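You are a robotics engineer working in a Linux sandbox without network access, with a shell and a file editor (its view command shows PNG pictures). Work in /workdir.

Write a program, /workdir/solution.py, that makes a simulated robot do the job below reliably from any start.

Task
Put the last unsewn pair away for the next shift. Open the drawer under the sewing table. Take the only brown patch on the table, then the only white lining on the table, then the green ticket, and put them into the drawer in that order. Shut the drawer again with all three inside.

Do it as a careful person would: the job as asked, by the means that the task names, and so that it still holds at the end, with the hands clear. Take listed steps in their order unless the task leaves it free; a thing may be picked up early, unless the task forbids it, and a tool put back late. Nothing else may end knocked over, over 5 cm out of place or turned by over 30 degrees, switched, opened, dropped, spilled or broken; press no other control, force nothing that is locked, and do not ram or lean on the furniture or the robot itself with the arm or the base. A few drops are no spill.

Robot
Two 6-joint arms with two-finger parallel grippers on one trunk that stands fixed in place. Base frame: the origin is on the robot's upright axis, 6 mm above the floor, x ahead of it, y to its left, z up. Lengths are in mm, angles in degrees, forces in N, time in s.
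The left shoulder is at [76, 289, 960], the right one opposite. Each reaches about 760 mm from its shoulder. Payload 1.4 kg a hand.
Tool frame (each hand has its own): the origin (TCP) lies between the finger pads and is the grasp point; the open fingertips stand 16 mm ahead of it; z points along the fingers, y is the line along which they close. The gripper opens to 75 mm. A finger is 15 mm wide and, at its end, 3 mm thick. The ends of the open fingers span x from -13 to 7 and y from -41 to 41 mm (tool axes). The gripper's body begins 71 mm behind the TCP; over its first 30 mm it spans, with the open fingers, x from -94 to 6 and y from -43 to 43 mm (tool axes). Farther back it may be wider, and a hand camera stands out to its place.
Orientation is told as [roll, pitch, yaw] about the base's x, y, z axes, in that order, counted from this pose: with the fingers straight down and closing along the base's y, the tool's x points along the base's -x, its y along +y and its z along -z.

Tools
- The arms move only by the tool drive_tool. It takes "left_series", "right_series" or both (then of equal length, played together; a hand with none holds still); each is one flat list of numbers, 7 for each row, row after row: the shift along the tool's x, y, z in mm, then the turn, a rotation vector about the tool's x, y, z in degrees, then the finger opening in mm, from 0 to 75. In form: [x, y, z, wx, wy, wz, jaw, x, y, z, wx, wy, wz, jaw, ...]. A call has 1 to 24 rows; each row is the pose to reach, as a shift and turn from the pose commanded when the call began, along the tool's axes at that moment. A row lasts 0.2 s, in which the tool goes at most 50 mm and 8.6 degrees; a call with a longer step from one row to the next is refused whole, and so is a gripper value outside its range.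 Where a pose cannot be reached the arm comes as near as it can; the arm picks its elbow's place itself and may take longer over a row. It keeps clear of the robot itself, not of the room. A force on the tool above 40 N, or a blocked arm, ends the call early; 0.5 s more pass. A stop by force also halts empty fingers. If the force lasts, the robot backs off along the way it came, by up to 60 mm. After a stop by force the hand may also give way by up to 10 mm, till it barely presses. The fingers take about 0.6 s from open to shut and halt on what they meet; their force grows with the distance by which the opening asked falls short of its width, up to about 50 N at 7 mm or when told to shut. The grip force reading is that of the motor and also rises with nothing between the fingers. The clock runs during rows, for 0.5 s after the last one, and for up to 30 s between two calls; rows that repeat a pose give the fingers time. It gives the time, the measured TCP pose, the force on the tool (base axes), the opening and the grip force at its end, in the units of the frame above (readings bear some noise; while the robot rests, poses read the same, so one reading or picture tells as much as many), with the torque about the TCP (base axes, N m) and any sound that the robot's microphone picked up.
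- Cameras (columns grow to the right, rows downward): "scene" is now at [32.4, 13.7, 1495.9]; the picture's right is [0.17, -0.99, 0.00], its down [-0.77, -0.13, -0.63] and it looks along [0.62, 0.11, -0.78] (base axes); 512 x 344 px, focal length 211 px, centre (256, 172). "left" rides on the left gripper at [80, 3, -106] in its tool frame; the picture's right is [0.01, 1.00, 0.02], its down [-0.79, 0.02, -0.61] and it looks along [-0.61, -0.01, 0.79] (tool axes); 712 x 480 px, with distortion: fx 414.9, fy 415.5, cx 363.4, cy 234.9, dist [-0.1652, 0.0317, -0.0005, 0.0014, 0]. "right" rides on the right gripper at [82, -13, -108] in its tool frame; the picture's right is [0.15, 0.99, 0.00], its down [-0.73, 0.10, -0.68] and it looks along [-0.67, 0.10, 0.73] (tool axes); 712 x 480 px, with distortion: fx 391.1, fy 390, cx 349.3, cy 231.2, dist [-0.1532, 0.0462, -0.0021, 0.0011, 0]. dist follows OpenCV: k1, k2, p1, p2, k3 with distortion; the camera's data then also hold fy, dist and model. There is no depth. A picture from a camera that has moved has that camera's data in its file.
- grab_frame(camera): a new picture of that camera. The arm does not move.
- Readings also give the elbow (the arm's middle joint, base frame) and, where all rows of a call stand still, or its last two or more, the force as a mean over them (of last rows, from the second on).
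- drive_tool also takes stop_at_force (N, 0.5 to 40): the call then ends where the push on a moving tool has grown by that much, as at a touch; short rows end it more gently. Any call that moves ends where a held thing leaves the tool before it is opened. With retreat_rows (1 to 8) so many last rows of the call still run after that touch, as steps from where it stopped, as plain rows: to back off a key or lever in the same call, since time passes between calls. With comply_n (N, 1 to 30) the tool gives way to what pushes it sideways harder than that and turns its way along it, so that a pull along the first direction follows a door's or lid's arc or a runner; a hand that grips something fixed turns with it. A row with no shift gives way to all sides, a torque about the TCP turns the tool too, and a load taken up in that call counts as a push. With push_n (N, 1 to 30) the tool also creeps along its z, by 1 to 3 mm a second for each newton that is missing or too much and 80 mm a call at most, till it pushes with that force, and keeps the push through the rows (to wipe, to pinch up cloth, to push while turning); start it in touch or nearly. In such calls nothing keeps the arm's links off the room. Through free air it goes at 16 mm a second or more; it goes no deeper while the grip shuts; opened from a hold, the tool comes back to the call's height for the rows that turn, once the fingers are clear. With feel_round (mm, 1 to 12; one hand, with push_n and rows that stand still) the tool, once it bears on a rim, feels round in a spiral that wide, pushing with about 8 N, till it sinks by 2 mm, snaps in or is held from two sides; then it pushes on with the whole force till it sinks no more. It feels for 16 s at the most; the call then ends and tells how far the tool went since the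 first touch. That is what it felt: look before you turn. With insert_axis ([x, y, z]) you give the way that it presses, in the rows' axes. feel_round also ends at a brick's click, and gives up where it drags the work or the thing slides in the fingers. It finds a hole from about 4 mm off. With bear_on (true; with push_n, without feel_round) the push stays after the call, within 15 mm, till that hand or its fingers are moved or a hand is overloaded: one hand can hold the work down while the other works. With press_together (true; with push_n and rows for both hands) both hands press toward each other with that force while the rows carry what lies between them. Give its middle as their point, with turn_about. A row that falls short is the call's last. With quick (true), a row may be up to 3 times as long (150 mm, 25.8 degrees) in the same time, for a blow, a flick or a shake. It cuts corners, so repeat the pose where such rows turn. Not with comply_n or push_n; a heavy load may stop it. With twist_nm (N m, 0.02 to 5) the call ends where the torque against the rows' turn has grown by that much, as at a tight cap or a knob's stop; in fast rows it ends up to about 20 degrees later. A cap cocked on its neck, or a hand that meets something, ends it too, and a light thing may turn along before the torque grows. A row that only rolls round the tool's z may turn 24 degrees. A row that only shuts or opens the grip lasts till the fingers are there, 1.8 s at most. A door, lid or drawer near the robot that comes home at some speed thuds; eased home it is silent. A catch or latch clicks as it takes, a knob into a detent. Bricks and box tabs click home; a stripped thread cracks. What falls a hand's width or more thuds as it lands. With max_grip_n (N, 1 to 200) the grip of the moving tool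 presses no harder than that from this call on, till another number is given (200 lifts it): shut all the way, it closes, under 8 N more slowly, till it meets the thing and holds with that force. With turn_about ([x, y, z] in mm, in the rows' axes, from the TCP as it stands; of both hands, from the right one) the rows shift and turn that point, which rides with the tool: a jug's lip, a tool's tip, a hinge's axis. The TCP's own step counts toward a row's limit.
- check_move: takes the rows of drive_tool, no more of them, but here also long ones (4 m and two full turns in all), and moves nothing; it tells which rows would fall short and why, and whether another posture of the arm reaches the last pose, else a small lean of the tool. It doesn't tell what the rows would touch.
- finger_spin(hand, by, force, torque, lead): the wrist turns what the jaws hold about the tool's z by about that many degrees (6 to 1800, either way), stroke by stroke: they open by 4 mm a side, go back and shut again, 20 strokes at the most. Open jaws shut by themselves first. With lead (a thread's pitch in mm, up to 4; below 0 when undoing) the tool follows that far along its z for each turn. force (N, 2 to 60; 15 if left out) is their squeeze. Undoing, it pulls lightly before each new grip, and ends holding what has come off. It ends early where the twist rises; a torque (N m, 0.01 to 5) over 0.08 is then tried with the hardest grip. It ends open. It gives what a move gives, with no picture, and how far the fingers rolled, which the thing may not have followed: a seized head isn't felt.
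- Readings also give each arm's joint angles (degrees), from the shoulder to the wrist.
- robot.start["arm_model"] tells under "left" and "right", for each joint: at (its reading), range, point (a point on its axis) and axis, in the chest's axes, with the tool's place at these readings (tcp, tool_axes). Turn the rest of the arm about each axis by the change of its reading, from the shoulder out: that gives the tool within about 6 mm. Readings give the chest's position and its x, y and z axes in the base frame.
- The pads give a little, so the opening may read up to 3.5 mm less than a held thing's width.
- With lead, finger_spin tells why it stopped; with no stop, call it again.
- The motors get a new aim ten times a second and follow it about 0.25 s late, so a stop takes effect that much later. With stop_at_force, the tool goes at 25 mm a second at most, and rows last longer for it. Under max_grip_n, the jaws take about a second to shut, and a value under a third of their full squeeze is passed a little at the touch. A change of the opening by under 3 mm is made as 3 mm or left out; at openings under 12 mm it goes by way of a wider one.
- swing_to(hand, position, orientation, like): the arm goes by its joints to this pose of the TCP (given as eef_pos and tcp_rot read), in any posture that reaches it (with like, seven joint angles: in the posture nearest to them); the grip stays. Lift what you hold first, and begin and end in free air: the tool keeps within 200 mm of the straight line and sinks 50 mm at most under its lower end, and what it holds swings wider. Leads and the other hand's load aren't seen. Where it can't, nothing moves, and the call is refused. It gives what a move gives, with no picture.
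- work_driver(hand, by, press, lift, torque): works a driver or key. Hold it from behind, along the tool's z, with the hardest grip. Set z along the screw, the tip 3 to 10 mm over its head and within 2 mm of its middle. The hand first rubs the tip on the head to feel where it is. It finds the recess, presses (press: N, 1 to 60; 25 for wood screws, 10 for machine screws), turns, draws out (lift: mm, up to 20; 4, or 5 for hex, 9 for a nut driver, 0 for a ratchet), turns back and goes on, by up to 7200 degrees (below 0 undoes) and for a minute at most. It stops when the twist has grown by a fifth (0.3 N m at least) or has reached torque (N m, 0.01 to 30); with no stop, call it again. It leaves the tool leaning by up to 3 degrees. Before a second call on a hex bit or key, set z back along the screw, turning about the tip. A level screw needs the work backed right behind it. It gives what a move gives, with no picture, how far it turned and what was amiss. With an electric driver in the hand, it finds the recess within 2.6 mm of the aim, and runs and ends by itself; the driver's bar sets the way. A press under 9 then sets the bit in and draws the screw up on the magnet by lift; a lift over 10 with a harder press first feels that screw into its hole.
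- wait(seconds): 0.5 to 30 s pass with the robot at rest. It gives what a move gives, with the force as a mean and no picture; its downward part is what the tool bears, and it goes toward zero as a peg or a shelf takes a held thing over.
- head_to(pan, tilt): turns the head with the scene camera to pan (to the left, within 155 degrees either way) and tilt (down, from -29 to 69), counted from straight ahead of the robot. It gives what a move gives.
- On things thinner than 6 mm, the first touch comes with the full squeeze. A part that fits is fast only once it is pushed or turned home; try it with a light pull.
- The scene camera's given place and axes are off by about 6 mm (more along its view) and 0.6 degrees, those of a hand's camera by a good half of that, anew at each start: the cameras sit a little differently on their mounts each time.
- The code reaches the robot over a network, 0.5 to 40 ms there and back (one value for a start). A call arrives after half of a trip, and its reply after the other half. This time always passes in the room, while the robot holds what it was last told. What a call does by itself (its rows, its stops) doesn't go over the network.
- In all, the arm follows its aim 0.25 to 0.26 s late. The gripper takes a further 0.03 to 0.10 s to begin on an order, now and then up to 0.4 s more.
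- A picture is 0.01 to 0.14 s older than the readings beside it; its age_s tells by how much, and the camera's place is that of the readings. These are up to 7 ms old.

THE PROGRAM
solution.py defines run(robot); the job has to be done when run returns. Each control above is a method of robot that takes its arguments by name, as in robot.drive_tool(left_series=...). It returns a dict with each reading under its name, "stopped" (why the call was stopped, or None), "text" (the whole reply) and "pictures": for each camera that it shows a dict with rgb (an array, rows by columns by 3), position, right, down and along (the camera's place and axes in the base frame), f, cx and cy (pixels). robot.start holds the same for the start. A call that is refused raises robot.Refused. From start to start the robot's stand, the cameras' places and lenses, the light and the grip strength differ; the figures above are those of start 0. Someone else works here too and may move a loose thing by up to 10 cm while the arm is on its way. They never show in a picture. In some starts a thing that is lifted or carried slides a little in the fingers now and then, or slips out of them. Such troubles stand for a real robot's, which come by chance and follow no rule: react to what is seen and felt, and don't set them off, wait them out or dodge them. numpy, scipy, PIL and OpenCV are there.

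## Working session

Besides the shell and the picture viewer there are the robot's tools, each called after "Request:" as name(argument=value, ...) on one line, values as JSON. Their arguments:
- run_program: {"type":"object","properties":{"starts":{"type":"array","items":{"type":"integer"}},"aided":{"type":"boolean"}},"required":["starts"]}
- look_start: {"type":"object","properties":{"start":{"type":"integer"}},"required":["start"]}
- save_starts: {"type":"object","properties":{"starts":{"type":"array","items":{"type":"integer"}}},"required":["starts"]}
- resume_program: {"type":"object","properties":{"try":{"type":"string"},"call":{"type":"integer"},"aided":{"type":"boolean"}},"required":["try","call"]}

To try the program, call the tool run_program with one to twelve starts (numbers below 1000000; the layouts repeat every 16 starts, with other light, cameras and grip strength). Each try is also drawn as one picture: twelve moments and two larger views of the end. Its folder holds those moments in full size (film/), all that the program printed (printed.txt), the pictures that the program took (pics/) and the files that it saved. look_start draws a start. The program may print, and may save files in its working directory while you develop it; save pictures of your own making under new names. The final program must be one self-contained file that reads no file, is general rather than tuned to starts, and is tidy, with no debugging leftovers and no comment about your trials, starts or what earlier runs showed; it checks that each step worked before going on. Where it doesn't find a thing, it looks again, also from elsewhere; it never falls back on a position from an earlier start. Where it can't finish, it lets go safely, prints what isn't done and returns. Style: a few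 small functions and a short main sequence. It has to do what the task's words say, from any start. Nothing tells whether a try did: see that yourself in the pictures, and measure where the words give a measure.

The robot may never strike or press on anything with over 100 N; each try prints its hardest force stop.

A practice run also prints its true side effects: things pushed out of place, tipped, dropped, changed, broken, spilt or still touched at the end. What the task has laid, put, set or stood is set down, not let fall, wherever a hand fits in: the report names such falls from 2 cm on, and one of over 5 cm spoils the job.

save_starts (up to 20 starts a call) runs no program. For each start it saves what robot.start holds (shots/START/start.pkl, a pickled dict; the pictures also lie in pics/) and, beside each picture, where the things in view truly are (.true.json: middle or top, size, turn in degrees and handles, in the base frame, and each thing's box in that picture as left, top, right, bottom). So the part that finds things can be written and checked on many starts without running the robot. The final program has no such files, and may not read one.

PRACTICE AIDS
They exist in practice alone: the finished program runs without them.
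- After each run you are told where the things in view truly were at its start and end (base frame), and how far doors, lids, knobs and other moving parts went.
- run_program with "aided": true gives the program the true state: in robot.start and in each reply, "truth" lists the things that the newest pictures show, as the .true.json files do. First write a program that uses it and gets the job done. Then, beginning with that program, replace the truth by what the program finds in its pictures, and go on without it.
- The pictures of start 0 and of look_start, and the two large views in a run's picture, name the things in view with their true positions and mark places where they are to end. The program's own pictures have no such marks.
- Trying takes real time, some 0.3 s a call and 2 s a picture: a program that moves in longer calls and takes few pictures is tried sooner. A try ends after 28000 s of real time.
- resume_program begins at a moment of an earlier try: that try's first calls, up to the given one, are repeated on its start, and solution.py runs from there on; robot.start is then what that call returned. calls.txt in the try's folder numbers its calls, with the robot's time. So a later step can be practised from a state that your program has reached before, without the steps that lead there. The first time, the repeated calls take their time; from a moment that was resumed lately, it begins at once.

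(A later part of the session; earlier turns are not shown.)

```bash
cd /workdir && cat dev/log.py dev/ed.py dev/mk.sh dev/dg.py dev/lg.sh dev/plan.py dev/fake.py dev/frames.py; ls; ls runs 2>/dev/null | tail -20
```

```text
# ======== dev overlay
import pickle, sys, time
np.set_printoptions(precision=1,suppress=True,linewidth=200)
LOG=open('log.txt','w',buffering=1)
def log(*a): print(*a,file=LOG)
SPY=[]; CELL=[]; EXTRA=True
class Spy:
    def __init__(s,r):
        s._r=r; s.start=r.start; s.Refused=r.Refused; s.truth={}; s.n=0; s._T=None; s._note(r.start); s.last=r.start; s.piece=None
        s._frame()
    def _frame(s):
        d=s.truth.get('table drawer')
        if d and s._T is None:
            h=np.array(d['handles'][0])-np.array(d['axis'])*(d['now']+14.5)+(0,0,82)
            k=min(FRAMES,key=lambda f:length(np.array(f[0])-h))
            s._T=Table(k[0],turn([0,0,k[1]])); s._T.origin[2]=h[2] if abs(h[2]-k[0][2])>1.5 else k[0][2]
    @property
    def T(s): return s._T or (CELL and CELL[0].table) or Table((0,0,0),np.eye(3))
    def _note(s,rep):
        for t in rep.get('truth') or []: s.truth[t['name']]=t
    def __getattr__(s,name):
        f=getattr(s._r,name)
        def g(**k):
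            try: rep=f(**k)
            except s.Refused as e: log('REFUSED',name,e); raise
            s.n+=1; s._note(rep); s._frame()
            fr=sys._getframe(1); st=[]
            while fr and fr.f_code.co_name not in('run','_run'):
                st.append(fr.f_code.co_name)
                if fr.f_code.co_name=='put_away': s.piece=fr.f_locals['piece']
                fr=fr.f_back
            st=[x for x in st if x not in('follow','<lambda>','<genexpr>','look','line','w','g','put_away')]
            tag='/'.join(st[:3][::-1])
            if name=='drive_tool':
                s.last=rep
                h='left' if 'left_series' in k else 'right'
                R=Rotation.from_euler("xyz",rep[h+'_tcp_rot'],degrees=True).as_matrix()@FINGERS_DOWN
                e=Rotation.from_matrix(s.T.axes.T@R@FINGERS_AHEAD.T).as_euler('YZX',degrees=True)
                ex=[l for l in rep['text'].split('\n') if l and not l.startswith(('left_','right_','clock','chest','head')) and 'allow a turn' not in l]
                p=rep[h+'_eef_pos']+R@TIP; aim=sys._getframe(1).f_locals['part'][-1][0]
                log(f"{s.n} {rep['clock']} {tag} {h[0]}",s.T.local(p),'aim',np.round((aim-p)@s.T.axes).astype(int),np.round(e).astype(int),'F',np.round(np.array(rep[h+'_force'])@s.T.axes).astype(int),'w',rep[h+'_gripper_width'],round(rep[h+'_finger_force']),*(['!!']+ex if ex else []))
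                if EXTRA and s._T and (st[:2] in(['grip','take'],['grip','lay']) or st[0]=='lay' and s.piece==TICKET and rep[h+'_gripper_width']>9): s.grab_frame(camera=h)
            elif name=='grab_frame':
                log(s.n,tag,'PIC',k['camera'])
                c=CELL[0]
                pickle.dump(dict(pictures=rep['pictures'],alltruth=s.truth,T=(s.T.origin,s.T.axes),tag=tag,piece=s.piece,last={k:v for k,v in s.last.items() if k.startswith(('left','right'))},table=(c.table.origin,c.table.axes,c.table.pulled) if c.table else None,stack=st),open(f"f{s.n:03d}_{k['camera']}.pkl",'wb'))
                s.tell([t['name'] for t in rep.get('truth') or []],k['camera']=='scene')
            return rep
        return g
    def tell(s,names,every):
        for m in names:
            t=s.truth[m]
            if m=='table drawer' and every: log('    TRUE drawer',t['now'])
            if 'own_corners' in t and s.piece and (s.piece.split()[-1] in m or every and 'strip' not in m): log('    TRUE',m,s.T.local(t['centre']),'top %.0f'%(t['top_z']-s.T.origin[2]),t['lies_open'],*[np.round(s.T.local(c)).astype(int) for c in t['own_corners']])
def wrap(owner,name,say):
    f=getattr(owner,name) if owner else globals()[name]
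    def w(*a,**k):
        r=f(*a,**k); log('      >',name,*say(r,*a)); return r
    if owner: setattr(owner,name,w)
    else: globals()[name]=w
def tdiff(t): return (SPY[0].T.local(t.origin),turn_vector(SPY[0].T.axes.T@t.axes)) if t else (None,)
def keep(kind,*a): pickle.dump(a,open(f'a{SPY[0].n:03d}_{kind}.pkl','wb')); return ''
wrap(None,'find_table',lambda r,*a:('%.2f'%find_table.score,*tdiff(r)))
wrap(None,'find_edge',lambda r,p,t,ax,v,*a:(keep('edge',vars(t),ax,v,*a),'%.2f %.0f %.1f'%find_edge.score,r and SPY[0].T.local(r.base((0,v,0)))))
wrap(None,'find_pull',lambda r,*a:(r,'%.2f'%find_pull.score[0],find_pull.score[1]))
wrap(None,'find_handle',lambda r,p,t,w:(keep('handle',vars(t),w),'%.2f'%find_handle.score[0],find_handle.score[1]))
wrap(Plan,'outline',lambda r,s,p,*a:(p,*((r.min(0),r.max(0),'mid',middle(r)) if r is not None else ('NONE',)),*(('%.2f'%Plan.score[0],Plan.score[1]) if p==LINING else ())))
wrap(Plan,'crossing',lambda r,*a:(r,))
wrap(Plan,'in_drawer',lambda r,s,p,*a:(p,r))
wrap(Cell,'choose',lambda r,s,what,*a:(what,r[0].side,np.array(r[1]),'room %.0f'%s.score))
_init=Cell.__init__
def _i(s,r): _init(s,r); CELL.append(s)
Cell.__init__=_i
_run=run
def run(robot):
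    SPY.append(Spy(robot)); _run(SPY[0])
def sub(f,a,b):
    f='/workdir/src/'+f; s=open(f).read(); assert s.count(a)==1,(f,a,s.count(a)); open(f,'w').write(s.replace(a,b))
def span(f,a,b,new):
    f='/workdir/src/'+f; s=open(f).read(); i=s.index(a); j=s.index(b,i+1) if b else len(s); open(f,'w').write(s[:i]+new+s[j:])
H,A,V,P,S='10_head.py','20_arm.py','30_vision.py','35_pieces.py','40_steps.py'
cd /workdir; cat src/*.py dev/frames.py > dev/core.py; cat dev/core.py dev/log.py > solution.py
# digest of run logs
import sys,re,glob,numpy as np
def nums(s): return [np.array(x.split(),float) for x in re.findall(r'\[([^\]]*)\]',s)]
for a in sys.argv[1:]:
  for d in sorted(glob.glob('/workdir/runs/'+a+'*' if '_' not in a else '/workdir/runs/'+a)):
    L=open(d+'/log.txt').read().split('\n'); out=[]; last={}; cur=None; n=0
    for i,l in enumerate(L):
        m=re.match(r'(\d+) ',l)
        if m: n=m.group(1)
        m=re.match(r'    TRUE (brown|white|green)',l)
        if m:
            p=nums(l); k=m.group(1); last[k]=p
        if '> choose' in l and 'edge' not in l:
            w=l.split(); k='H' if 'handle' in l else 'T' if 'rim' in l else 'S'
            out.append(('\n  ' if k!='T' else '')+f"{n}:{k}{'l' if ' left ' in l else 'r'}{','.join('%d'%x for x in nums(l)[0])}")
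            if k=='T' and cur in last: out.append('over=%d'%-min(c[0] for c in last[cur][1:]))
        if '> in_drawer' in l:
            cur=l.split()[2]
            if 'True' in l: out.append(f'IN {cur}'+(f' {np.round(last[cur][0]).astype(int)}' if cur in last else ''))
        if '> find_handle' in l: out.append('h'+l.split()[2])
        if '> find_pull' in l and 'None' in l: out.append('pullNone')
        if 'NONE' in l: out.append(f'{n}:NONE')
        if '> crossing None' in l: out.append(f'{n}:noCross')
        if '> find_edge' in l and 'None' in l and any('take PIC' in x for x in L[i-2:i]): out.append(f'{n}:noEdge')
        if (' take/grip ' in l or 'grip_handle/grip' in l) and 'PIC' not in l: out.append('w'+l.split(' w ')[1].split()[0])
        if ' take/grip PIC' in l or ' lay/grip PIC' in l:
            m=re.search(r'top (\S+)',L[i+1]); out.append('top'+(m.group(1) if m else '?'))
        if '!!' in l or 'REFUSED' in l: out.append(f"{n}:!!{l.split()[2]} {l.split('!!')[-1][:70]}")
    print(d.split('/')[-1],*out)
# lg.sh run from to : compact part of a log
awk -v a=$2 -v b=$3 '/^[0-9]/{n=$1} n>=a&&n<=b' /workdir/runs/$1/log.txt | grep -v ' PIC ' | sed -E 's/^([0-9]+) [0-9.]+ ([a-z_]*\/)*([a-z_]*\/[a-z_]*)/\1 \3/; s/    TRUE [a-z ]*/  T /; s/ +/ /g; s/\[ /[/g; s/ \]/]/g; s/([0-9])\.[0-9]?([] ])/\1\2/g' | cut -c1-${4:-130}
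# offline check of the planner and the ways on all layouts
from u import *
import core, multiprocessing as mp
class R:
    def __init__(s,i): s.start=pickle.load(open(f'/workdir/shots/{i}/start.pkl','rb'))
def one(i):
    c=Cell(R(i)); c.table=T=Table(FRAMES[i][0],turn([0,0,FRAMES[i][1]]),10); t=time.time(); out=[]; ways=[]
    class M(Table):
        def distance(s,p): return np.minimum(box_distance(s.local(p),MACHINE),box_distance(s.local(p),THREAD_STAND))
    def follow(s,poses,**k):
        m=M(T.origin,T.axes); qs=[s.chain.inverse(p)[0] for p in poses]
        g=min(s.chain.clearance(T,q,s.jaw) for q in qs); P=core.PLATE; core.PLATE=((0,0,-9),(1,1,-8))
        h=min(min(s.chain.clearance(m,q,s.jaw) for q in qs),m.distance(np.array([p[0] for p in poses])).min()); core.PLATE=P
        ways.append(f'{len(poses)}:{g:.0f}/{h:.0f}'); s.aim=poses[-1]; return True
    Arm.follow=follow
    def say(n,r): out.append(f"{n} {r[0].side[0]}{list(map(int,r[1]))}<{c.score:.0f}>".replace(', ',',')); c.use(r[0]); return r
    try:
        for a in c.arms: c.park(a)
        a,(g,f,l,le,ro)=say('open',plan_drawer(c,(215,200,185))); a.jaw=34; a.travel(T,handle_view(T,f,le,ro)); T.pulled=g; a.aim=T.pose(T.handle(),l,le,ro,36)
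        for p,pl in((PATCH,(70,-120)),(LINING,(76,170)),(TICKET,(129,31))):
            c.use(None); c.tried=[]; spot=plan_take(c,'e',p,range(-85,101,15),pl[1])[1][0]; c.tried=[]
            a,st=say(p[6:],plan_slide(c,[(*e,h) for e in(pl,(SIZES[p][0]/2-15,spot)) for h in(0,65)]))
            a.jaw=0; a.travel(T,T.pose((*pl,65),*st)); a.aim=T.pose((SIZES[p][0]/2-15,spot,35),*st)
            a,(v,d,le,ro,e,sp)=say('take',plan_take(c,'e',p,[spot],spot)); a.jaw=56; a.travel(T,T.pose((-55,v,50),d,le,ro)); a.jaw=36; a.aim=T.pose((e+15,-15,10),sp+10,le,ro)
        c.use(None); a,(g,f,l,le,ro)=say('shut',plan_drawer(c,(0,))); a.jaw=34; a.travel(T,handle_view(T,f,le,ro)); T.pulled=g; a.aim=T.pose(T.handle(),l,le,ro,36); c.use(None)
    except Trouble as e: out.append('TROUBLE '+str(e))
    return ' '.join([str(i),'%.0fs'%(time.time()-t),*out,'\n    ',*ways])
if __name__=='__main__':
    for l in mp.Pool(4).imap(one,list(map(int,sys.argv[1:])) or range(16)): print(l)
# kinematic stand-in for the robot, to check planning offline
import sys,pickle,json,importlib.util,os,time
sys.path.insert(0,'/workdir/dev'); os.chdir('/workdir')
from tf import truth,rpy2R,R2rpy,rv,np
class Fake:
    Refused=RuntimeError
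    def __init__(s,i):
        s.start=pickle.load(open(f'/workdir/shots/{i}/start.pkl','rb')); s.start['truth']=list(truth(i).values()); s.c=dict(s.start,text='')
    def drive_tool(s,**k):
        for h in('left','right'):
            if h+'_series' in k:
                rows=np.reshape(k[h+'_series'],(-1,7)); d=np.diff(np.vstack([np.zeros(7),rows]),axis=0)
                Rs=[np.eye(3)]+[rv(r[3:6]) for r in rows]
                assert len(rows)<=24 and np.linalg.norm(d[:,:3],axis=1).max()<=50,d
                if np.linalg.norm(d[:,3:6],axis=1).max()>8.6: print('ROTSTEP',np.linalg.norm(d[:,3:6],axis=1).max())
                R=rpy2R(s.c[h+'_tcp_rot']); s.c[h+'_eef_pos']=list(s.c[h+'_eef_pos']+R@rows[-1,:3]); s.c[h+'_tcp_rot']=list(R2rpy(R@rv(rows[-1,3:6]))); s.c[h+'_gripper_width']=rows[-1,6]
        s.c['clock']=round(s.c['clock']+.5+.2*len(rows),1); return dict(s.c)
    def head_to(s,**k): return dict(s.c)
    def grab_frame(s,camera): return dict(s.c,pictures={camera:{}})
if __name__=='__main__':
  for i in map(int,sys.argv[1:]):
    os.chdir('/workdir'); f=Fake(i); os.makedirs('/tmp/fk',exist_ok=True); os.chdir('/tmp/fk')
    sp=importlib.util.spec_from_file_location('s','/workdir/solution.py'); m=importlib.util.module_from_spec(sp); sp.loader.exec_module(m)
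    print('START',i); t=time.time()
    try: m.run(f)
    except m.Trouble as e: print('TROUBLE',e)
    print('END',f.c['clock'],round(time.time()-t,1))
FRAMES=[([561.5, -102.7, 754.9], 3.67), ([441.7, -41.2, 751.9], 44.69), ([569.1, -71.3, 757.1], 45.38), ([438.3, -84.1, 767.9], -40.49), ([465.1, -17.9, 750.9], 49.9), ([445.3, -27.3, 759.9], 39.62), ([464.8, -59.4, 768.5], 44.89), ([592.6, -123.9, 769.1], 45.58), ([471.7, -49.2, 764.1], -0.59), ([425.4, -44.9, 753.1], 47.13), ([535.9, -24.7, 751.1], -1.6), ([422.2, -76.0, 755.3], 44.18), ([404.4, 313.3, 754.9], 88.47), ([485.7, -9.9, 763.9], -42.28), ([481.3, -139.9, 763.9], 1.53), ([492.7, -152.1, 759.1], -2.32)]
dev
pics
runs
shots
solution.py
src
start0
006_start6
007_start6
007_start7
008_start7
009_start0
009_start3
009_start6
009_start8
010_start0
010_start1
010_start2
010_start4
010_start5
010_start6
011_start0
011_start11
011_start12
011_start14
011_start3
011_start5
```

```bash
cd /workdir && grep -h '!!' runs/01[01]_*/log.txt | cut -c1-330 | head -30; echo; sh dev/lg.sh 011_start14 1 45 170
```

```text
222 295.4 move_drawer/touch/shift l [-10.9   1.5 -87.4] aim [14 -1  4] [ 43 -14  87] F [-15  12   9] w 9.8 50 !! heard: thud
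214 270.4 move_drawer/touch/shift r [   5.    -2.1 -101.1] aim [11  0  0] [44  0 91] F [-8  1  6] w 8.8 54 !! heard: thud
217 266.2 move_drawer/touch/shift r [ -4.4  10.9 -82.9] aim [16 -3 -2] [43 17 89] F [-12   0   8] w 9.6 59 !! heard: thud
377 490.4 take l [-53.3 -29.4  28.9] aim [-36   2 -10] [ 19 -15  89] F [1 3 2] w 56.4 0 !! left hand out of reach, approached as far as the arm can: row 2 (row 2: the arm can't take that pose from this posture; short by 4.0 mm and 0.0 degrees)
378 493.2 use/park/travel l [56.1 -7.5 55.7] aim [248 324 239] [69 -6 67] F [-3  7  0] w 60.4 0 !! stops so far: 1, the hardest at 44 N stopped in row 10 (left hand): the force on the tool passed its limit at 44 N (the readings are from after the stop); the commanded pose is now the measured one
379 494.0 let_go/relax l [39.8  7.6 31.2] aim [ 16 -15  25] [69 -2 70] F [ 0  7 -1] w 56.4 0 !! stops so far: 1, the hardest at 44 N
380 495.1 let_go/grip l [40.3  6.  33.4] aim [ 16 -13  22] [69 -2 70] F [ 0  5 -1] w 30.4 0 !! stops so far: 1, the hardest at 44 N
381 496.4 let_go/shift l [23.4  2.7 91.3] aim [15 -5 11] [69 -4 70] F [0 4 1] w 30.4 0 !! stops so far: 1, the hardest at 44 N
382 500.8 use/park/travel l [279.2 381.8 376.3] aim [  0  25 -16] [57  1 14] F [ 5 -3  4] w 30.4 0 !! stops so far: 1, the hardest at 44 N
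383 503.1 use/park/travel l [163.4 545.9 435.6] aim [  0  24 -28] [48 13 -7] F [2 2 6] w 30.4 0 !! stops so far: 1, the hardest at 44 N
218 264.7 move_drawer/touch/shift r [  0.5   3.8 -88.8] aim [ 7 -8 -5] [41 17 88] F [-12   4  11] w 9.7 52 !! heard: thud
19 30.9 open_drawer/move_drawer/shift r [-246.5   -6.9  -68.7] aim [-11 -11   8] [34 30 94] F [ 1  0 -2] w 29.8 0 !! right hand out of reach, approached as far as the arm can: row 4 (row 4: the arm would meet the robot's body; short by 14.0 mm and 0.0 degrees)
222 262.0 move_drawer/touch/shift l [ -3.1   2.6 -91. ] aim [24 -7  8] [47  1 90] F [-10  -1   1] w 9.3 60 !! heard: thud
31 50.6 open_drawer/move_drawer/shift l [-206.9  -20.8  -78.7] aim [-68  10  -5] [72 -3 87] F [ 11 -13  -5] w 9.6 50 !! left hand out of reach, approached as far as the arm can: row 2 (row 2: the arm would meet the robot's body; short by 4.0 mm and 0.0 degrees)
32 51.3 open_drawer/move_drawer/shift l [-207.   -20.6  -79. ] aim [-86  10  -4] [72 -3 87] F [10 -8 -3] w 9.6 50 !! left hand out of reach, approached as far as the arm can: row 1 (row 1: the arm would meet the robot's body; short by 6.0 mm and 0.0 degrees)
33 52.1 open_drawer/move_drawer/shift l [-207.   -20.6  -79. ] aim [-104   11   -4] [72 -3 87] F [ 9 -7 -3] w 9.6 50 !! left hand out of reach, approached as far as the arm can: row 1 (row 1: the arm would meet the robot's body; short by 6.0 mm and 0.0 degrees)
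34 52.8 open_drawer/move_drawer/shift l [-207.1  -20.6  -79. ] aim [-122   11   -4] [72 -3 87] F [10 -7 -3] w 9.6 50 !! left hand out of reach, approached as far as the arm can: row 1 (row 1: the arm would meet the robot's body; short by 6.0 mm and 0.0 degrees)
35 53.5 open_drawer/move_drawer/shift l [-207.1  -20.6  -79. ] aim [-140   11   -4] [72 -3 87] F [10 -7 -3] w 9.6 50 !! left hand out of reach, approached as far as the arm can: row 1 (row 1: the arm would meet the robot's body; short by 6.0 mm and 0.0 degrees)
36 56.3 open_drawer/move_drawer/relax l [-183.9  -21.   -79.6] aim [-23   0   1] [79 -2 87] F [-8  0  3] w 9.6 50 !! left hand out of reach, approached as far as the arm can: row 11 (row 11: the arm can't take that pose from this posture; short by 12.0 mm and 1.0 degrees)
39 60.2 use/park/travel l [-81.9  15.1  16.7] aim [112 392 242] [73 -3 77] F [-1  3  2] w 29.8 0 !! left hand out of reach, approached as far as the arm can: row 3 (row 3: the arm can't take that pose from this posture; short by 12.0 mm and 1.0 degrees)
268 336.4 move_drawer/touch/shift r [ -9.9   3.5 -83.6] aim [21 -1  2] [ 44 -16 -91] F [-14  -2   9] w 9.9 50 !! heard: thud
239 300.6 move_drawer/touch/shift l [ -3.2  -2.9 -73.6] aim [ 6  0 -4] [ 43 -31  89] F [-14   1  12] w 9.7 59 !! heard: thud
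224 280.8 move_drawer/touch/shift r [   3.3    5.4 -100.8] aim [15  0  2] [ 44  16 -90] F [-16   0  12] w 9.6 50 !! heard: thud

 T 43.0
 > find_edge 0.08 38 3 [27 506 -3]
 > find_edge 0.10 5 -1 [32 506 -3]
 > find_table 0.49 [33 536 -3] [0 0 -1]
3 park/travel l [-248 699 342] aim [-1 0 2] [74 24 -70] F [1 -1 -3] w 75 0
4 park/travel l [-480 704 400] aim [-1 -2 3] [103 40 -111] F [2 0 -4] w 75 0
5 park/travel r [-222 -312 399] aim [1 -1 4] [56 -24 31] F [0 3 -5] w 75 0
 T 43.0
 > find_table 0.63 None
 T 43.0
 > find_edge 0.36 15 -6 [-29 903 -3]
 > find_edge 0.34 7 -1 [-30 909 -3]
 > find_table 0.52 [-4 916 -3] [0 0 104]
10 park/travel l [-513 691 403] aim [0 -1 0] [110 38 -120] F [2 0 -3] w 75 0
11 park/travel r [-192 -266 399] aim [1 0 4] [52 -17 21] F [1 0 1] w 75 0
 T 43.0
 > find_table 0.54 None
 T 43.0
 > find_edge 0.89 1 -0 [20 9 -3]
 > find_edge 0.89 0 0 [20 9 -3]
 > find_table 0.97 [19 4 -3] [0 0 -0]
16 park/travel l [-240 646 401] aim [4 1 3] [60 30 -41] F [-2 0 -4] w 75 0
17 park/travel r [-361 -402 404] aim [0 0 0] [78 -40 71] F [1 3 -6] w 75 0
 T 43.0
 > find_edge 0.89 0 -0 [19 9 -3]
 > find_edge 0.89 0 0 [19 9 -3]
 > find_table 0.99 [18 6 -3] [0 0 -0]
 > find_pull 42 0.89 [-56 -6 -82]
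 > choose the drawer's handle left [200 42 80 0 90] room 24
20 grip_handle/travel l [65 380 227] aim [4 -1 -1] [54 14 34] F [-7 3 -3] w 45 0
21 grip_handle/travel l [-85 25 -37] aim [1 0 -3] [44 -1 90] F [-3 7 4] w 45 0
 > find_handle 1.45 [-29 -17 19 -3 -3 2]
23 grip_handle/reach l [-87 -10 -42] aim [-1 1 -4] [43 -1 90] F [-3 12 4] w 34 0
24 reach/shift l [-87 -10 -45] aim [-2 3 -6] [43 -1 90] F [0 1 2] w 34 0
 > find_handle 1.63 [-2 -3 -3 -3 -1 2]
26 grip_handle/reach l [-59 -16 -72] aim [1 3 -6] [42 -1 90] F [-6 13 5] w 34 0
27 reach/shift l [-58 -15 -74] aim [0 6 -10] [41 -1 90] F [0 -2 1] w 34 0
28 grip_handle/grip l [-60 -15 -79] aim [2 6 -6] [42 -1 88] F [-3 -2 1] w 10 50
29 open_drawer/move_drawer l [-171 -21 -79] aim [-54 10 -4] [71 -3 87] F [8 -2 -2] w 9 50
30 move_drawer/shift l [-197 -21 -79] aim [-53 10 -4] [71 -3 87] F [10 -10 -4] w 9 50
31 move_drawer/shift l [-206 -20 -78] aim [-68 10 -5] [72 -3 87] F [11 -13 -5] w 9 50 !! left hand out of reach, approached as far as the arm can: row 2 (row 2: the arm w
32 move_drawer/shift l [-207 -20 -79] aim [-86 10 -4] [72 -3 87] F [10 -8 -3] w 9 50 !! left hand out of reach, approached as far as the arm can: row 1 (row 1: the arm wo
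33 move_drawer/shift l [-207 -20 -79] aim [-104 11 -4] [72 -3 87] F [9 -7 -3] w 9 50 !! left hand out of reach, approached as far as the arm can: row 1 (row 1: the arm wo
34 move_drawer/shift l [-207 -20 -79] aim [-122 11 -4] [72 -3 87] F [10 -7 -3] w 9 50 !! left hand out of reach, approached as far as the arm can: row 1 (row 1: the arm w
35 move_drawer/shift l [-207 -20 -79] aim [-140 11 -4] [72 -3 87] F [10 -7 -3] w 9 50 !! left hand out of reach, approached as far as the arm can: row 1 (row 1: the arm w
36 move_drawer/relax l [-183 -21 -79] aim [-23 0 1] [79 -2 87] F [-8 0 3] w 9 50 !! left hand out of reach, approached as far as the arm can: row 11 (row 11: the arm can'
37 move_drawer/grip l [-175 -21 -79] aim [-32 1 0] [77 -2 88] F [-6 1 3] w 29 0
38 move_drawer/shift l [-178 -12 -53] aim [-45 -6 22] [77 -1 88] F [3 -13 -4] w 29 0
39 park/travel l [-81 15 16] aim [112 392 242] [73 -3 77] F [-1 3 2] w 29 0 !! left hand out of reach, approached as far as the arm can: row 3 (row 3: the arm can't take 
40 park/travel l [-8 295 264] aim [-229 352 139] [48 7 22] F [5 -6 4] w 29 0
 T 168.0
 > find_pull 171 0.93 [-185 -4 -82]
 T 168.0
 T [70 -120 0] top 1 1 [28 -43 0] [2 -176 0] [112 -197 0] [138 -64 0]
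 T [75 170 0] top 0 1 [24 237 0] [19 106 0] [132 107 0] [132 233 0]
 T [128 31 0] top 0 1 [125 67 0] [91 27 0] [133 -4 0] [166 36 0]
 > find_pull 171 0.92 [-185 -6 -82]
 > in_drawer brown patch False
 > outline brown patch [-6 -212] [146 -40] mid [70 -126]
 > choose the table's edge right [-85 24 -15 -90 -85 70] room 17
 > choose the piece right [75 0 35] room 30
43 press_on/travel r [-3 -132 302] aim [2 1 -2] [63 0 19] F [-8 -1 -6] w 0 35
44 press_on/travel r [89 -120 68] aim [-2 0 -7] [74 0 35] F [7 0 1] w 0 35
 T [70 -120 0] top 1 1 [28 -43 0] [2 -176 0] [112 -197 0] [138 -64 0]
 > outline brown patch [-16 -216] [186 -44] mid [85 -130]
```

```bash
cd /workdir && python3 dev/dg.py 011; cat dev/u.py dev/vf.py; ls shots
```

```text
011_start0 
  6:Hr215,42,70,0,-90 h1.08 h0.97 w9.8 
  25:Sr65,0,50 48:Tr-95,24,0,-90,-115,70 over=18 w1.7 top13 top-94 IN brown [ -50   18 -105] 
  81:Sl65,-15,-50 111:Tl90,12,-15,90,-100,60 over=21 w1.7 top12 top-79 IN white [ -69  -16 -102] 
  143:Sr45,15,50 172:Tr17,18,0,-90,-70,50 over=16 w1.4 top9 top-100 IN green [ -58  -10 -102] 
  205:Hr0,70,42,0,-90 h0.78 h1.07 w9.8
011_start11 
  6:Hr215,42,35,30,90 h1.31 h1.30 w9.9 19:!!open_drawer/move_drawer/shift  right hand out of reach, approached as far as the arm can: row 4 (row 
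  24:Sr75,0,-35 47:Tr-96,24,0,90,-115,70 over=15 w1.5 top11 top-89 IN brown [ -55   21 -103] 
  81:Sr75,0,35 115:Tr-44,30,0,90,-100,70 over=11 w1.5 top17 top-89 IN white [ -49  -13 -102] 
  149:Sr65,0,35 187:Tr-41,30,0,90,-70,50 over=19 w1.3 top15 top-99 IN green [ -52    3 -102] 
  221:Hr0,70,42,30,90 h1.56 h1.26 w9.9
011_start12 pullNone 
  13:Hl215,42,70,0,90 h1.22 h1.23 w9.6 
  33:Sl75,0,35 59:Tl-76,24,-15,90,-100,70 over=14 w1.5 top18 top-82 IN brown [ -51   -7 -103] 
  89:Sl95,15,-35 
  91:Sl75,30,35 117:Tl90,30,0,90,-115,70 over=17 w1.5 top15 top-94 IN white [ -57  -39 -102] 
  148:Sl75,0,35 178:Tl27,24,-15,90,-70,60 over=21 w1.2 top16 top-99 IN green [ -42  -23 -102] 
  207:Hl0,60,42,0,90 h1.60 h1.48 w9.6 222:!!move_drawer/touch/shift  heard: thud
011_start14 
  19:Hl200,42,80,0,90 h1.45 h1.63 w10.2 31:!!open_drawer/move_drawer/shift  left hand out of reach, approached as far as the arm can: row 2 (row  32:!!open_drawer/move_drawer/shift  left hand out of reach, approached as far as the arm can: row 1 (row  33:!!open_drawer/move_drawer/shift  left hand out of reach, approached as far as the arm can: row 1 (row  34:!!open_drawer/move_drawer/shift  left hand out of reach, approached as far as the arm can: row 1 (row  35:!!open_drawer/move_drawer/shift  left hand out of reach, approached as far as the arm can: row 1 (row  36:!!open_drawer/move_drawer/relax  left hand out of reach, approached as far as the arm can: row 11 (row 39:!!use/park/travel  left hand out of reach, approached as far as the arm can: row 3 (row  
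  42:Sr75,0,35 65:Tr-90,24,-15,-90,-85,70 over=11 w1.6 top10 top-93 IN brown [ -30    2 -102] 
  94:Sr65,15,50 114:Tr110,24,0,-90,-85,70 over=19 w1.6 top14 top-77 IN white [-46  -8 -99] 
  142:Sr65,15,50 
  157:Sr65,0,65 
  160:Sr65,0,35 
  193:Sr55,0,-65 224:Tr38,24,-15,-90,-70,70 over=22 w1.2 top13 top-87 IN green [-46 -14 -97] 
  254:Hr0,70,42,-15,-90 h0.98 h0.97 w9.9 268:!!move_drawer/touch/shift  heard: thud
011_start3 
  7:Hl215,42,80,-30,90 h0.88 h0.95 w9.7 
  25:Sr75,0,35 49:Tr-42,30,0,-90,-115,70 over=17 w1.7 top12 top-93 IN brown [ -56    7 -104] 
  82:Sl55,15,50 
  85:Sr65,15,35 125:Tr80,24,15,-90,-115,70 over=11 w1.5 top12 top-80 IN white [ -72    8 -101] 
  161:Sr75,15,35 190:Tl47,24,0,-90,-70,50 over=16 w1.3 top18 top-97 IN green [ -55   13 -103] 
  227:Hl0,80,42,-30,90 h1.26 h0.82 w9.4 239:!!move_drawer/touch/shift  heard: thud
011_start5 
  6:Hr215,42,80,15,-90 h1.39 h1.10 w9.6 
  24:Sr65,0,-35 47:Tr-88,24,0,90,-115,70 over=24 w1.7 top20 top-76 IN brown [ -61   -5 -103] 
  77:Sr65,0,35 110:Tl22,24,-15,90,-115,70 over=16 w1.7 top13 top-82 IN white [ -76  -10 -101] 
  144:Sl75,-15,35 178:Tl13,24,-15,90,-70,60 over=20 w1.3 top14 top-98 IN green [ -45    9 -103] 
  209:Hr0,80,42,15,-90 h1.37 h0.85 w9.9 224:!!move_drawer/touch/shift  heard: thud
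import sys,pickle,glob,time; sys.path.insert(0,'/workdir/dev')
from core import *
np.set_printoptions(precision=1,suppress=True,linewidth=200)
def C(p): return np.column_stack([p['right'],p['down'],p['along']])
def toolpose(start,cam,pic):
    s=pickle.load(open(f'/workdir/shots/{start}/start.pkl','rb')); p0=s['pictures'][cam]
    R0=Rotation.from_euler("xyz",s[cam+'_tcp_rot'],degrees=True).as_matrix()@FINGERS_DOWN
    D=C(pic)@C(p0).T
    return pic['position']+D@(np.array(s[cam+'_eef_pos'])-p0['position']),D@R0
# vf.py cols width run:n,n ... : show stored frames
from ve import *
ims=[]
for a in sys.argv[3:]:
    d,ns=a.split(':')
    for n in ns.split(','):
        r,p,arm=load(glob.glob(f'/workdir/runs/{d}/f{int(n):03d}_*')[0]); im=base(p); cv2.putText(im,f'{d[4:]} {n}',(4,24),0,.8,(0,160,255),2); ims.append(im)
sheet(ims,int(sys.argv[1]),int(sys.argv[2]))
0
1
10
1007
1015
11
12
13
14
15
16
17
19
2
23
28
29
3
32
39
4
44
45
5
6
7
8
9
```

```bash
cd /workdir && cat runs/0*/log.txt | grep '!!' | sed -E 's/.*!! //; s/[0-9.]+/N/g' | sort | uniq -c | sort -rn | cut -c1-260; sh dev/lg.sh 011_start12 1 13 170; ls runs/011_start12/f0[0-3]*scene* runs/011_start12/f08*scene*; cd dev; python3 vf.py 2 700 011_start12:2,7,13,89
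```

```text
     11 heard: thud
     10 stops so far: N, the hardest at N N
      5 left hand out of reach, approached as far as the arm can: row N (row N: the arm would meet the robot's body; short by N mm and N degrees)
      3 left hand out of reach, approached as far as the arm can: row N (row N: the arm can't take that pose from this posture; short by N mm and N degrees)
      1 stops so far: N, the hardest at N N stopped in row N (right hand): the force on the tool passed its limit at N N (the readings are from after the stop); the commanded pose is now the measured one
      1 stops so far: N, the hardest at N N stopped in row N (left hand): the force on the tool passed its limit at N N (the readings are from after the stop); the commanded pose is now the measured one
      1 right hand out of reach, approached as far as the arm can: row N (row N: the arm would meet the robot's body; short by N mm and N degrees)
 T 0.0
 > find_edge 0.83 1 0 [-6 -66 5]
 > find_edge 0.83 0 0 [-6 -66 5]
 > find_table 0.70 [-6 -58 5] [0 0 -0]
3 park/travel l [238 378 407] aim [-2 -2 5] [49 5 -6] F [0 -1 0] w 75 0
4 park/travel r [-768 96 401] aim [2 1 1] [114 -33 132] F [2 0 -4] w 75 0
5 park/travel r [-779 116 412] aim [0 2 1] [118 -32 136] F [2 -1 -4] w 75 0
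 T 0.0
 > find_edge 0.66 3 0 [-3 33 5]
 > find_edge 0.66 0 0 [-3 33 5]
 > find_table 0.71 [-4 14 5] [0 0 -1]
 > find_pull None 0.13 [-17 6 -82]
 T 0.0
 > find_edge 0.68 3 0 [-4 23 5]
 > find_edge 0.68 0 0 [-4 23 5]
 > find_table 0.74 [-4 14 5] [0 0 -1]
10 park/travel l [238 382 408] aim [-2 -1 4] [49 5 -6] F [2 0 0] w 75 0
11 park/travel r [-761 105 412] aim [1 1 1] [116 -34 130] F [-2 1 2] w 75 0
 T 0.0
 > find_edge 0.69 3 0 [-4 23 5]
 > find_edge 0.69 0 0 [-4 23 5]
 > find_table 0.74 [-4 -11 5] [0 0 -1]
 > find_pull 2 0.83 [-16 8 -82]
 > choose the drawer's handle left [215 42 70 0 90] room 30
runs/011_start12/f002_scene.pkl
runs/011_start12/f007_scene.pkl
runs/011_start12/f009_scene.pkl
runs/011_start12/f013_scene.pkl
runs/011_start12/f032_scene.pkl
runs/011_start12/f033_scene.pkl
runs/011_start12/f088_scene.pkl
runs/011_start12/f089_scene.pkl
```

View /workdir/dev/o.png

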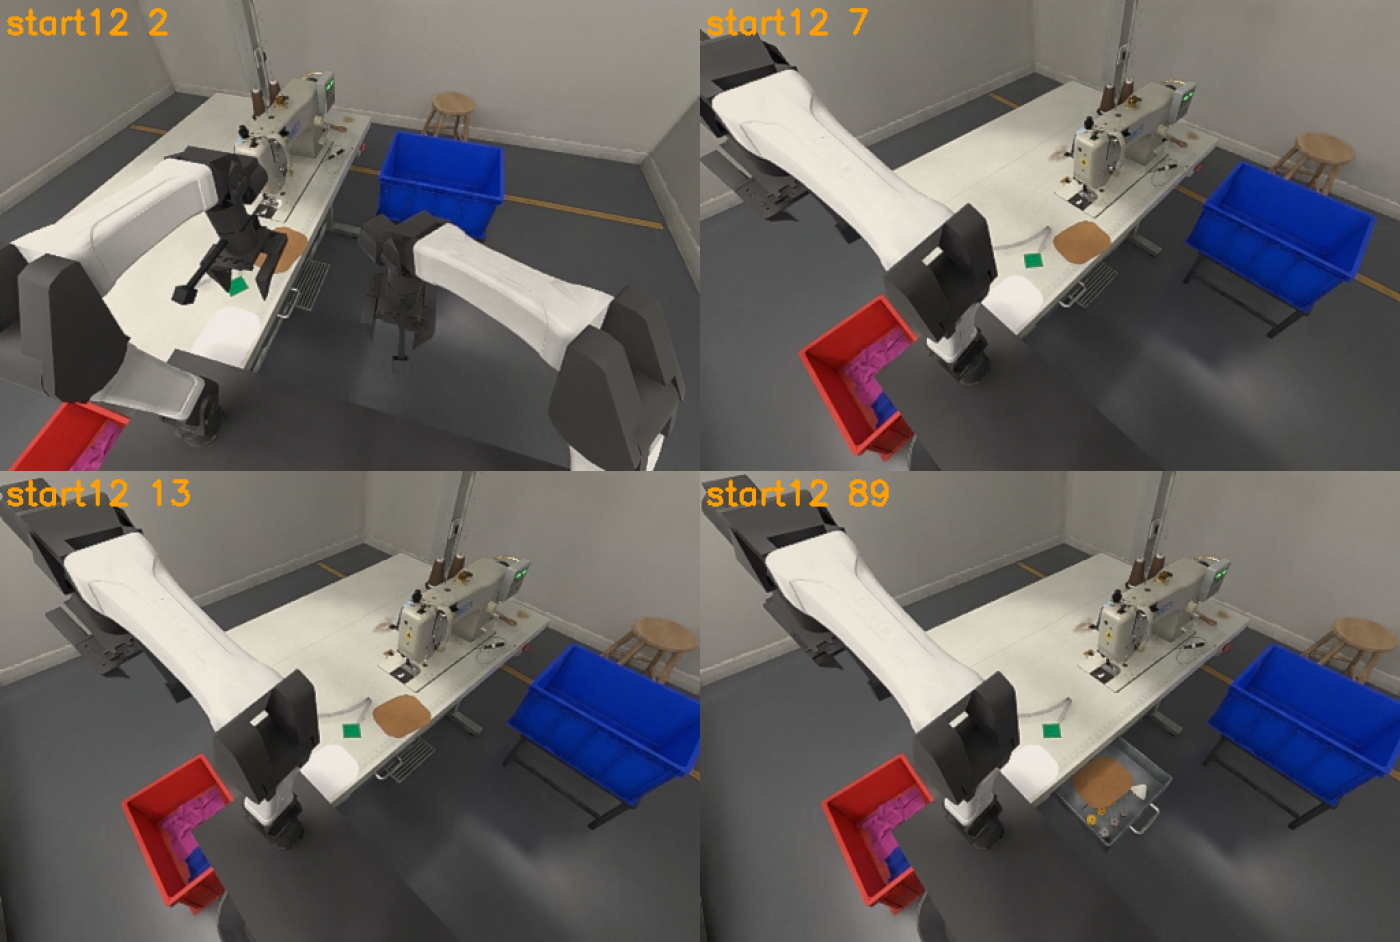

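```bash
cd /workdir && sh dev/lg.sh 011_start14 142 204 150
```

```text
 T 168.0
 T [-30 1 -101] top -94 1 [-79 74 -94] [-93 -60 -101] [19 -72 -107] [31 63 -108]
 T [-46 -7 -98] top -90 1 [-85 68 -93] [-114 -59 -98] [-1 -79 -103] [20 44 -107]
 T [128 31 0] top 0 1 [125 67 0] [91 27 0] [133 -4 0] [166 36 0]
 > find_pull 171 0.93 [-185 -4 -82]
 > in_drawer green ticket False
 > outline green ticket [96 -2] [166 60] mid [131 29]
 > choose the table's edge right [35 24 -15 -90 -70 70] room 29
 > choose the piece right [65 15 50] room 30
143 press_on/travel r [-10 -36 359] aim [4 3 1] [56 10 16] F [-6 -2 -8] w 0 39
144 press_on/travel r [147 31 79] aim [3 2 10] [66 14 50] F [13 3 -1] w 0 39
 T [128 31 0] top 0 1 [125 67 0] [91 27 0] [133 -4 0] [166 36 0]
 > outline green ticket [70 2] [134 60] mid [102 31]
146 slide_to_edge/press_on r [133 31 46] aim [2 3 10] [66 14 51] F [8 1 -1] w 0 39
147 press_on/shift r [133 34 46] aim [5 3 7] [66 14 51] F [-10 -3 0] w 0 39
148 touch/shift r [137 35 47] aim [1 3 -1] [65 15 51] F [3 -1 0] w 0 38
149 touch/shift r [140 35 48] aim [-2 2 -7] [64 15 51] F [3 0 1] w 0 38
150 slide_to_edge/shift r [140 35 43] aim [-2 2 -9] [64 15 51] F [1 0 2] w 0 38
 T [128 31 0] top 0 1 [125 67 0] [91 27 0] [133 -4 0] [166 36 0]
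 > find_edge 0.02 18 -5 None
 > outline green ticket [56 14] [108 60] mid [82 37]
152 slide_to_edge/relax r [139 35 42] aim [1 1 1] [64 15 51] F [4 1 0] w 0 39
153 slide_to_edge/shift r [139 35 68] aim [4 1 15] [65 14 51] F [1 0 -2] w 0 39
 T [128 31 0] top 0 1 [125 67 0] [91 27 0] [133 -4 0] [166 36 0]
 > find_edge 0.02 19 -4 None
 > outline green ticket [62 10] [116 60] mid [89 35]
155 park/travel r [-163 -161 402] aim [-1 -1 1] [48 -2 2] F [1 3 2] w 0 39
156 park/travel r [-361 -402 404] aim [0 0 -1] [77 -41 71] F [3 0 2] w 0 39
 T 168.0
 T [-30 1 -101] top -94 1 [-79 74 -94] [-93 -60 -101] [19 -72 -107] [31 63 -108]
 T [-46 -7 -98] top -90 1 [-85 68 -93] [-114 -59 -98] [-1 -79 -103] [20 44 -107]
 T [128 31 0] top 0 1 [125 67 0] [91 27 0] [133 -4 0] [166 36 0]
 > find_pull 171 0.93 [-185 -4 -82]
 > in_drawer green ticket False
 > outline green ticket [96 -4] [166 60] mid [131 28]
 > choose the table's edge right [5 24 -15 -90 -70 70] room 29
 > choose the piece right [65 0 65] room 30
158 press_on/travel r [-41 -27 372] aim [3 1 -1] [55 7 18] F [-6 -2 -7] w 0 39
159 press_on/travel r [147 33 104] aim [3 -1 6] [66 0 65] F [-1 -1 0] w 0 38
 T [128 31 0] top 0 1 [125 67 0] [91 27 0] [133 -4 0] [166 36 0]
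 > outline green ticket [68 18] [124 68] mid [96 43]
 > choose the piece right [65 0 35] room 30
161 press_on/travel r [113 46 101] aim [2 2 9] [66 0 36] F [-8 -4 -2] w 0 39
 T [128 31 0] top 0 1 [125 67 0] [91 27 0] [133 -4 0] [166 36 0]
 > outline green ticket [54 16] [108 68] mid [81 42]
163 slide_to_edge/press_on r [105 45 67] aim [3 2 10] [66 0 36] F [0 -1 -1] w 0 39
164 press_on/shift r [108 48 72] aim [2 1 1] [65 0 36] F [-8 -4 -1] w 0 39
165 touch/shift r [111 49 73] aim [-1 0 -6] [65 0 36] F [3 1 2] w 0 39
166 touch/shift r [111 49 68] aim [-1 0 -7] [65 0 36] F [-3 -1 2] w 0 38
167 touch/shift r [112 50 64] aim [-1 0 -8] [64 0 36] F [2 0 2] w 0 38
168 touch/shift r [112 49 58] aim [-1 0 -9] [64 0 36] F [1 -1 1] w 0 39
169 touch/shift r [112 50 53] aim [-1 -1 -10] [64 0 36] F [0 -1 2] w 0 39
170 touch/shift r [111 50 46] aim [-1 0 -9] [64 0 36] F [1 1 2] w 0 38
171 touch/shift r [111 50 40] aim [-1 -1 -9] [64 0 36] F [0 0 3] w 0 38
172 touch/shift r [112 50 34] aim [-1 -1 -9] [64 0 36] F [-3 -1 2] w 0 38
173 touch/shift r [112 50 28] aim [-2 -1 -9] [64 0 36] F [0 0 3] w 0 39
174 touch/shift r [112 50 22] aim [-1 -1 -9] [65 0 36] F [1 -1 2] w 0 38
175 touch/shift r [111 50 15] aim [0 -1 -7] [65 0 36] F [-9 -4 2] w 0 38
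176 touch/shift r [112 50 10] aim [-2 -1 -9] [64 0 36] F [2 0 2] w 0 39
177 touch/shift r [111 50 5] aim [-1 -1 -10] [65 0 36] F [-2 -1 3] w 0 39
178 touch/shift r [111 50 5] aim [-1 -1 -15] [65 0 36] F [-1 -1 5] w 0 38
179 touch/shift r [111 50 4] aim [-1 -1 -21] [65 0 36] F [-2 -1 6] w 0 38
180 slide_to_edge/shift r [111 50 5] aim [-1 -1 -17] [65 0 36] F [-2 0 7] w 0 39
 T [128 31 0] top 0 1 [125 67 0] [91 27 0] [133 -4 0] [166 36 0]
 > find_edge 0.02 24 -1 None
 > outline green ticket [78 -6] [144 64] mid [111 29]
182 slide_to_edge/shift r [110 51 6] aim [-19 -1 -18] [61 1 37] F [7 1 4] w 0 39
 T [128 31 0] top 0 1 [125 67 0] [91 27 0] [133 -4 0] [166 36 0]
 > find_edge 0.02 -17 1 None
 > outline green ticket [78 -6] [148 64] mid [113 29]
184 slide_to_edge/shift r [100 52 6] aim [-29 -2 -19] [59 0 38] F [8 2 2] w 0 38
 T [128 31 0] top 0 1 [125 67 0] [91 27 0] [133 -4 0] [166 36 0]
 > find_edge 0.08 -18 0 [1 53 2]
 > outline green ticket [96 -4] [170 64] mid [133 30]
186 slide_to_edge/shift r [81 51 6] aim [-30 -1 -19] [59 0 38] F [7 2 2] w 0 38
 T [128 31 0] top 0 1 [125 67 0] [91 27 0] [133 -4 0] [166 36 0]
 > find_edge 0.21 0 -1 [1 52 2]
 > outline green ticket [112 26] [172 62] mid [142 44]
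188 slide_to_edge/relax r [82 50 7] aim [-1 1 -1] [59 0 38] F [-2 -1 0] w 0 39
189 slide_to_edge/shift r [79 49 34] aim [4 3 12] [60 0 38] F [0 1 -2] w 0 39
 T [128 31 0] top 0 1 [125 67 0] [91 27 0] [133 -4 0] [166 36 0]
 > find_edge 0.21 3 0 [4 48 2]
 > outline green ticket [96 -10] [172 60] mid [134 25]
191 park/travel r [-163 -153 404] aim [0 0 -1] [48 -1 1] F [0 1 -1] w 0 39
192 park/travel r [-360 -402 404] aim [0 0 -1] [77 -41 71] F [1 1 1] w 0 38
 T 168.0
 T [-30 1 -101] top -94 1 [-79 74 -94] [-93 -60 -101] [19 -72 -107] [31 63 -108]
 T [-46 -7 -98] top -90 1 [-85 68 -93] [-114 -59 -98] [-1 -79 -103] [20 44 -107]
 T [128 31 0] top 0 1 [125 67 0] [91 27 0] [133 -4 0] [166 36 0]
 > find_pull 171 0.93 [-185 -6 -82]
 > in_drawer green ticket False
 > outline green ticket [96 -4] [166 60] mid [131 28]
 > choose the table's edge right [35 24 -15 -90 -70 70] room 29
 > choose the piece right [55 0 -65] room 30
194 press_on/travel r [-76 -14 369] aim [5 2 3] [53 11 -31] F [-4 -2 -6] w 0 38
195 press_on/travel r [151 35 76] aim [-1 -3 -10] [54 0 -64] F [4 2 2] w 0 39
 T [128 31 0] top 0 1 [125 67 0] [91 27 0] [133 -4 0] [166 36 0]
 > outline green ticket [76 0] [150 68] mid [113 34]
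197 slide_to_edge/press_on r [142 35 41] aim [-1 0 -8] [55 0 -64] F [-5 -4 2] w 0 39
198 press_on/shift r [142 36 38] aim [-2 0 -9] [54 0 -64] F [3 1 2] w 0 38
199 touch/shift r [141 36 32] aim [-1 0 -9] [54 0 -64] F [2 0 2] w 0 39
200 touch/shift r [141 36 26] aim [-1 0 -9] [54 0 -64] F [0 1 2] w 0 39
201 touch/shift r [141 36 20] aim [-1 0 -9] [55 0 -64] F [-1 -1 1] w 0 39
202 touch/shift r [141 36 13] aim [-1 0 -8] [55 0 -64] F [0 0 1] w 0 39
203 touch/shift r [141 36 8] aim [-1 0 -9] [54 0 -64] F [1 -1 2] w 0 39
204 touch/shift r [144 37 8] aim [-4 -1 -15] [54 0 -64] F [-3 -1 3] w 0 38
```

```bash
cd /workdir && grep -h 'open_drawer/move_drawer [lr]\|shut_drawer/move_drawer [lr]' runs/0{09,10,11}*/log.txt | cut -c1-130
```

```text
16 30.2 open_drawer/move_drawer r [-183.7   -3.  -101.3] aim [-26   0  -6] [ 63   0 -90] F [ 6 -2  0] w 9.8 50
17 30.9 open_drawer/move_drawer r [-193.7   -3.1 -101.2] aim [-27   0  -6] [ 65  -1 -90] F [ 7 -2  0] w 9.8 50
16 31.2 open_drawer/move_drawer l [-186.4  -32.   -91. ] aim [-26  -1   3] [ 75 -29  91] F [ 8 -1 -8] w 9.7 60
163 221.8 shut_drawer/move_drawer l [-11.4 -23.4 -82.2] aim [ 4  1 -7] [ 42 -31  89] F [-9  2 10] w 9.2 60
16 28.3 open_drawer/move_drawer r [-199.4    4.3  -94.9] aim [-8  5  4] [35 29 84] F [5 2 0] w 10.1 52
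141 170.5 shut_drawer/move_drawer r [ -7.8   2.6 -89.3] aim [  0  -5 -11] [41 17 87] F [-3 -1  6] w 9.4 52
16 30.9 open_drawer/move_drawer l [-141.3  -10.2 -100.7] aim [-50   7  -4] [70 -2 88] F [ 7  1 -3] w 9.0 54
145 194.0 shut_drawer/move_drawer l [-36.2  -7.5 -95.7] aim [14 -4  0] [ 43 -14  88] F [-11   5   9] w 9.3 54
16 31.4 open_drawer/move_drawer r [-184.1   -0.1 -110.5] aim [-20   1  -3] [ 64   0 -89] F [ 7  0 -1] w 8.7 50
17 32.1 open_drawer/move_drawer r [-195.5   -0.3 -110.5] aim [-21   2  -3] [ 66  -1 -90] F [6 0 0] w 8.7 51
218 292.3 shut_drawer/move_drawer l [-42.9   1.  -87.3] aim [14  0  4] [ 44 -14  87] F [-9  8  5] w 9.8 50
16 29.6 open_drawer/move_drawer r [-217.5    6.9  -87.6] aim [-2 -1 -1] [36 30 91] F [6 2 0] w 9.6 54
218 263.9 shut_drawer/move_drawer r [-35.8   5.5 -97.7] aim [18  1 10] [46 15 90] F [-6 -2  4] w 9.6 54
16 29.9 open_drawer/move_drawer r [-208.     3.9  -97.2] aim [-10   1  -3] [48  0 91] F [ 5 -1  0] w 9.8 54
210 267.4 shut_drawer/move_drawer r [ -17.7   -1.6 -101.8] aim [8 0 1] [43  0 91] F [-9  3  5] w 8.8 54
16 29.1 open_drawer/move_drawer r [-210.2   10.6  -91.1] aim [-5  4  8] [37 14 88] F [9 3 0] w 9.6 59
213 263.1 shut_drawer/move_drawer r [-36.6  10.5 -83.7] aim [15 -2 -1] [44 17 89] F [-11  -1   7] w 9.6 60
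15 30.0 open_drawer/move_drawer r [-176.3   10.9 -109.7] aim [-42   2  -4] [ 73  15 -91] F [ 9  1 -5] w 9.2 50
16 30.3 open_drawer/move_drawer r [-199.9    3.8  -95.3] aim [-9  5  3] [34 29 84] F [6 1 0] w 10.6 52
215 262.5 shut_drawer/move_drawer r [-14.6   3.3 -89.3] aim [ 4 -7 -5] [42 16 88] F [-8  2 10] w 9.7 52
16 30.3 open_drawer/move_drawer r [-185.9   -7.1  -99.1] aim [-26   1  -8] [ 63   0 -89] F [ 6 -1  0] w 9.8 51
17 31.0 open_drawer/move_drawer r [-196.4   -7.5  -99.2] aim [-27   1  -7] [ 64  -1 -90] F [ 6 -1  1] w 9.8 50
214 261.9 shut_drawer/move_drawer r [-38.5  -6.8 -97.1] aim [15 -2  7] [ 45   0 -90] F [-8 -2  6] w 9.8 50
15 27.1 open_drawer/move_drawer r [-215.2    5.9  -85.8] aim [-6  2 -3] [34 29 93] F [ 7  5 -1] w 9.9 56
230 265.3 shut_drawer/move_drawer r [-46.7   1.2 -87.9] aim [18  4  4] [45 29 92] F [-8 -1  7] w 9.9 56
23 36.8 open_drawer/move_drawer l [-172.5   -0.8  -92.2] aim [-38   1   3] [61  0 90] F [13  8  1] w 9.9 60
24 37.6 open_drawer/move_drawer l [-182.2   -0.8  -92.4] aim [-40   1   3] [62  0 90] F [15  9  0] w 9.9 60
217 254.7 shut_drawer/move_drawer l [-56.2   3.2 -90.8] aim [28 -7  8] [48  1 90] F [-11  -4   0] w 9.3 60
29 48.2 open_drawer/move_drawer l [-171.1  -21.2  -79. ] aim [-54  10  -4] [71 -3 87] F [ 8 -2 -2] w 9.6 50
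264 331.2 shut_drawer/move_drawer r [-41.3   3.7 -84. ] aim [17  0  3] [ 45 -16 -91] F [-10  -1  10] w 9.9 50
17 32.3 open_drawer/move_drawer l [-190.4  -26.3  -87.9] aim [-26   0   3] [ 74 -30  90] F [  7  -2 -12] w 9.9 60
236 297.2 shut_drawer/move_drawer l [-22.2  -3.2 -73.9] aim [ 7  0 -4] [ 43 -31  89] F [-11   2  11] w 9.7 60
15 29.1 open_drawer/move_drawer r [-175.2    6.8 -104.4] aim [-46   1  -7] [ 72  15 -91] F [ 8  2 -4] w 9.9 50
218 272.2 shut_drawer/move_drawer r [ -38.8    5.  -101.5] aim [13  1  3] [ 44  15 -90] F [-6 -3 12] w 9.9 50
```

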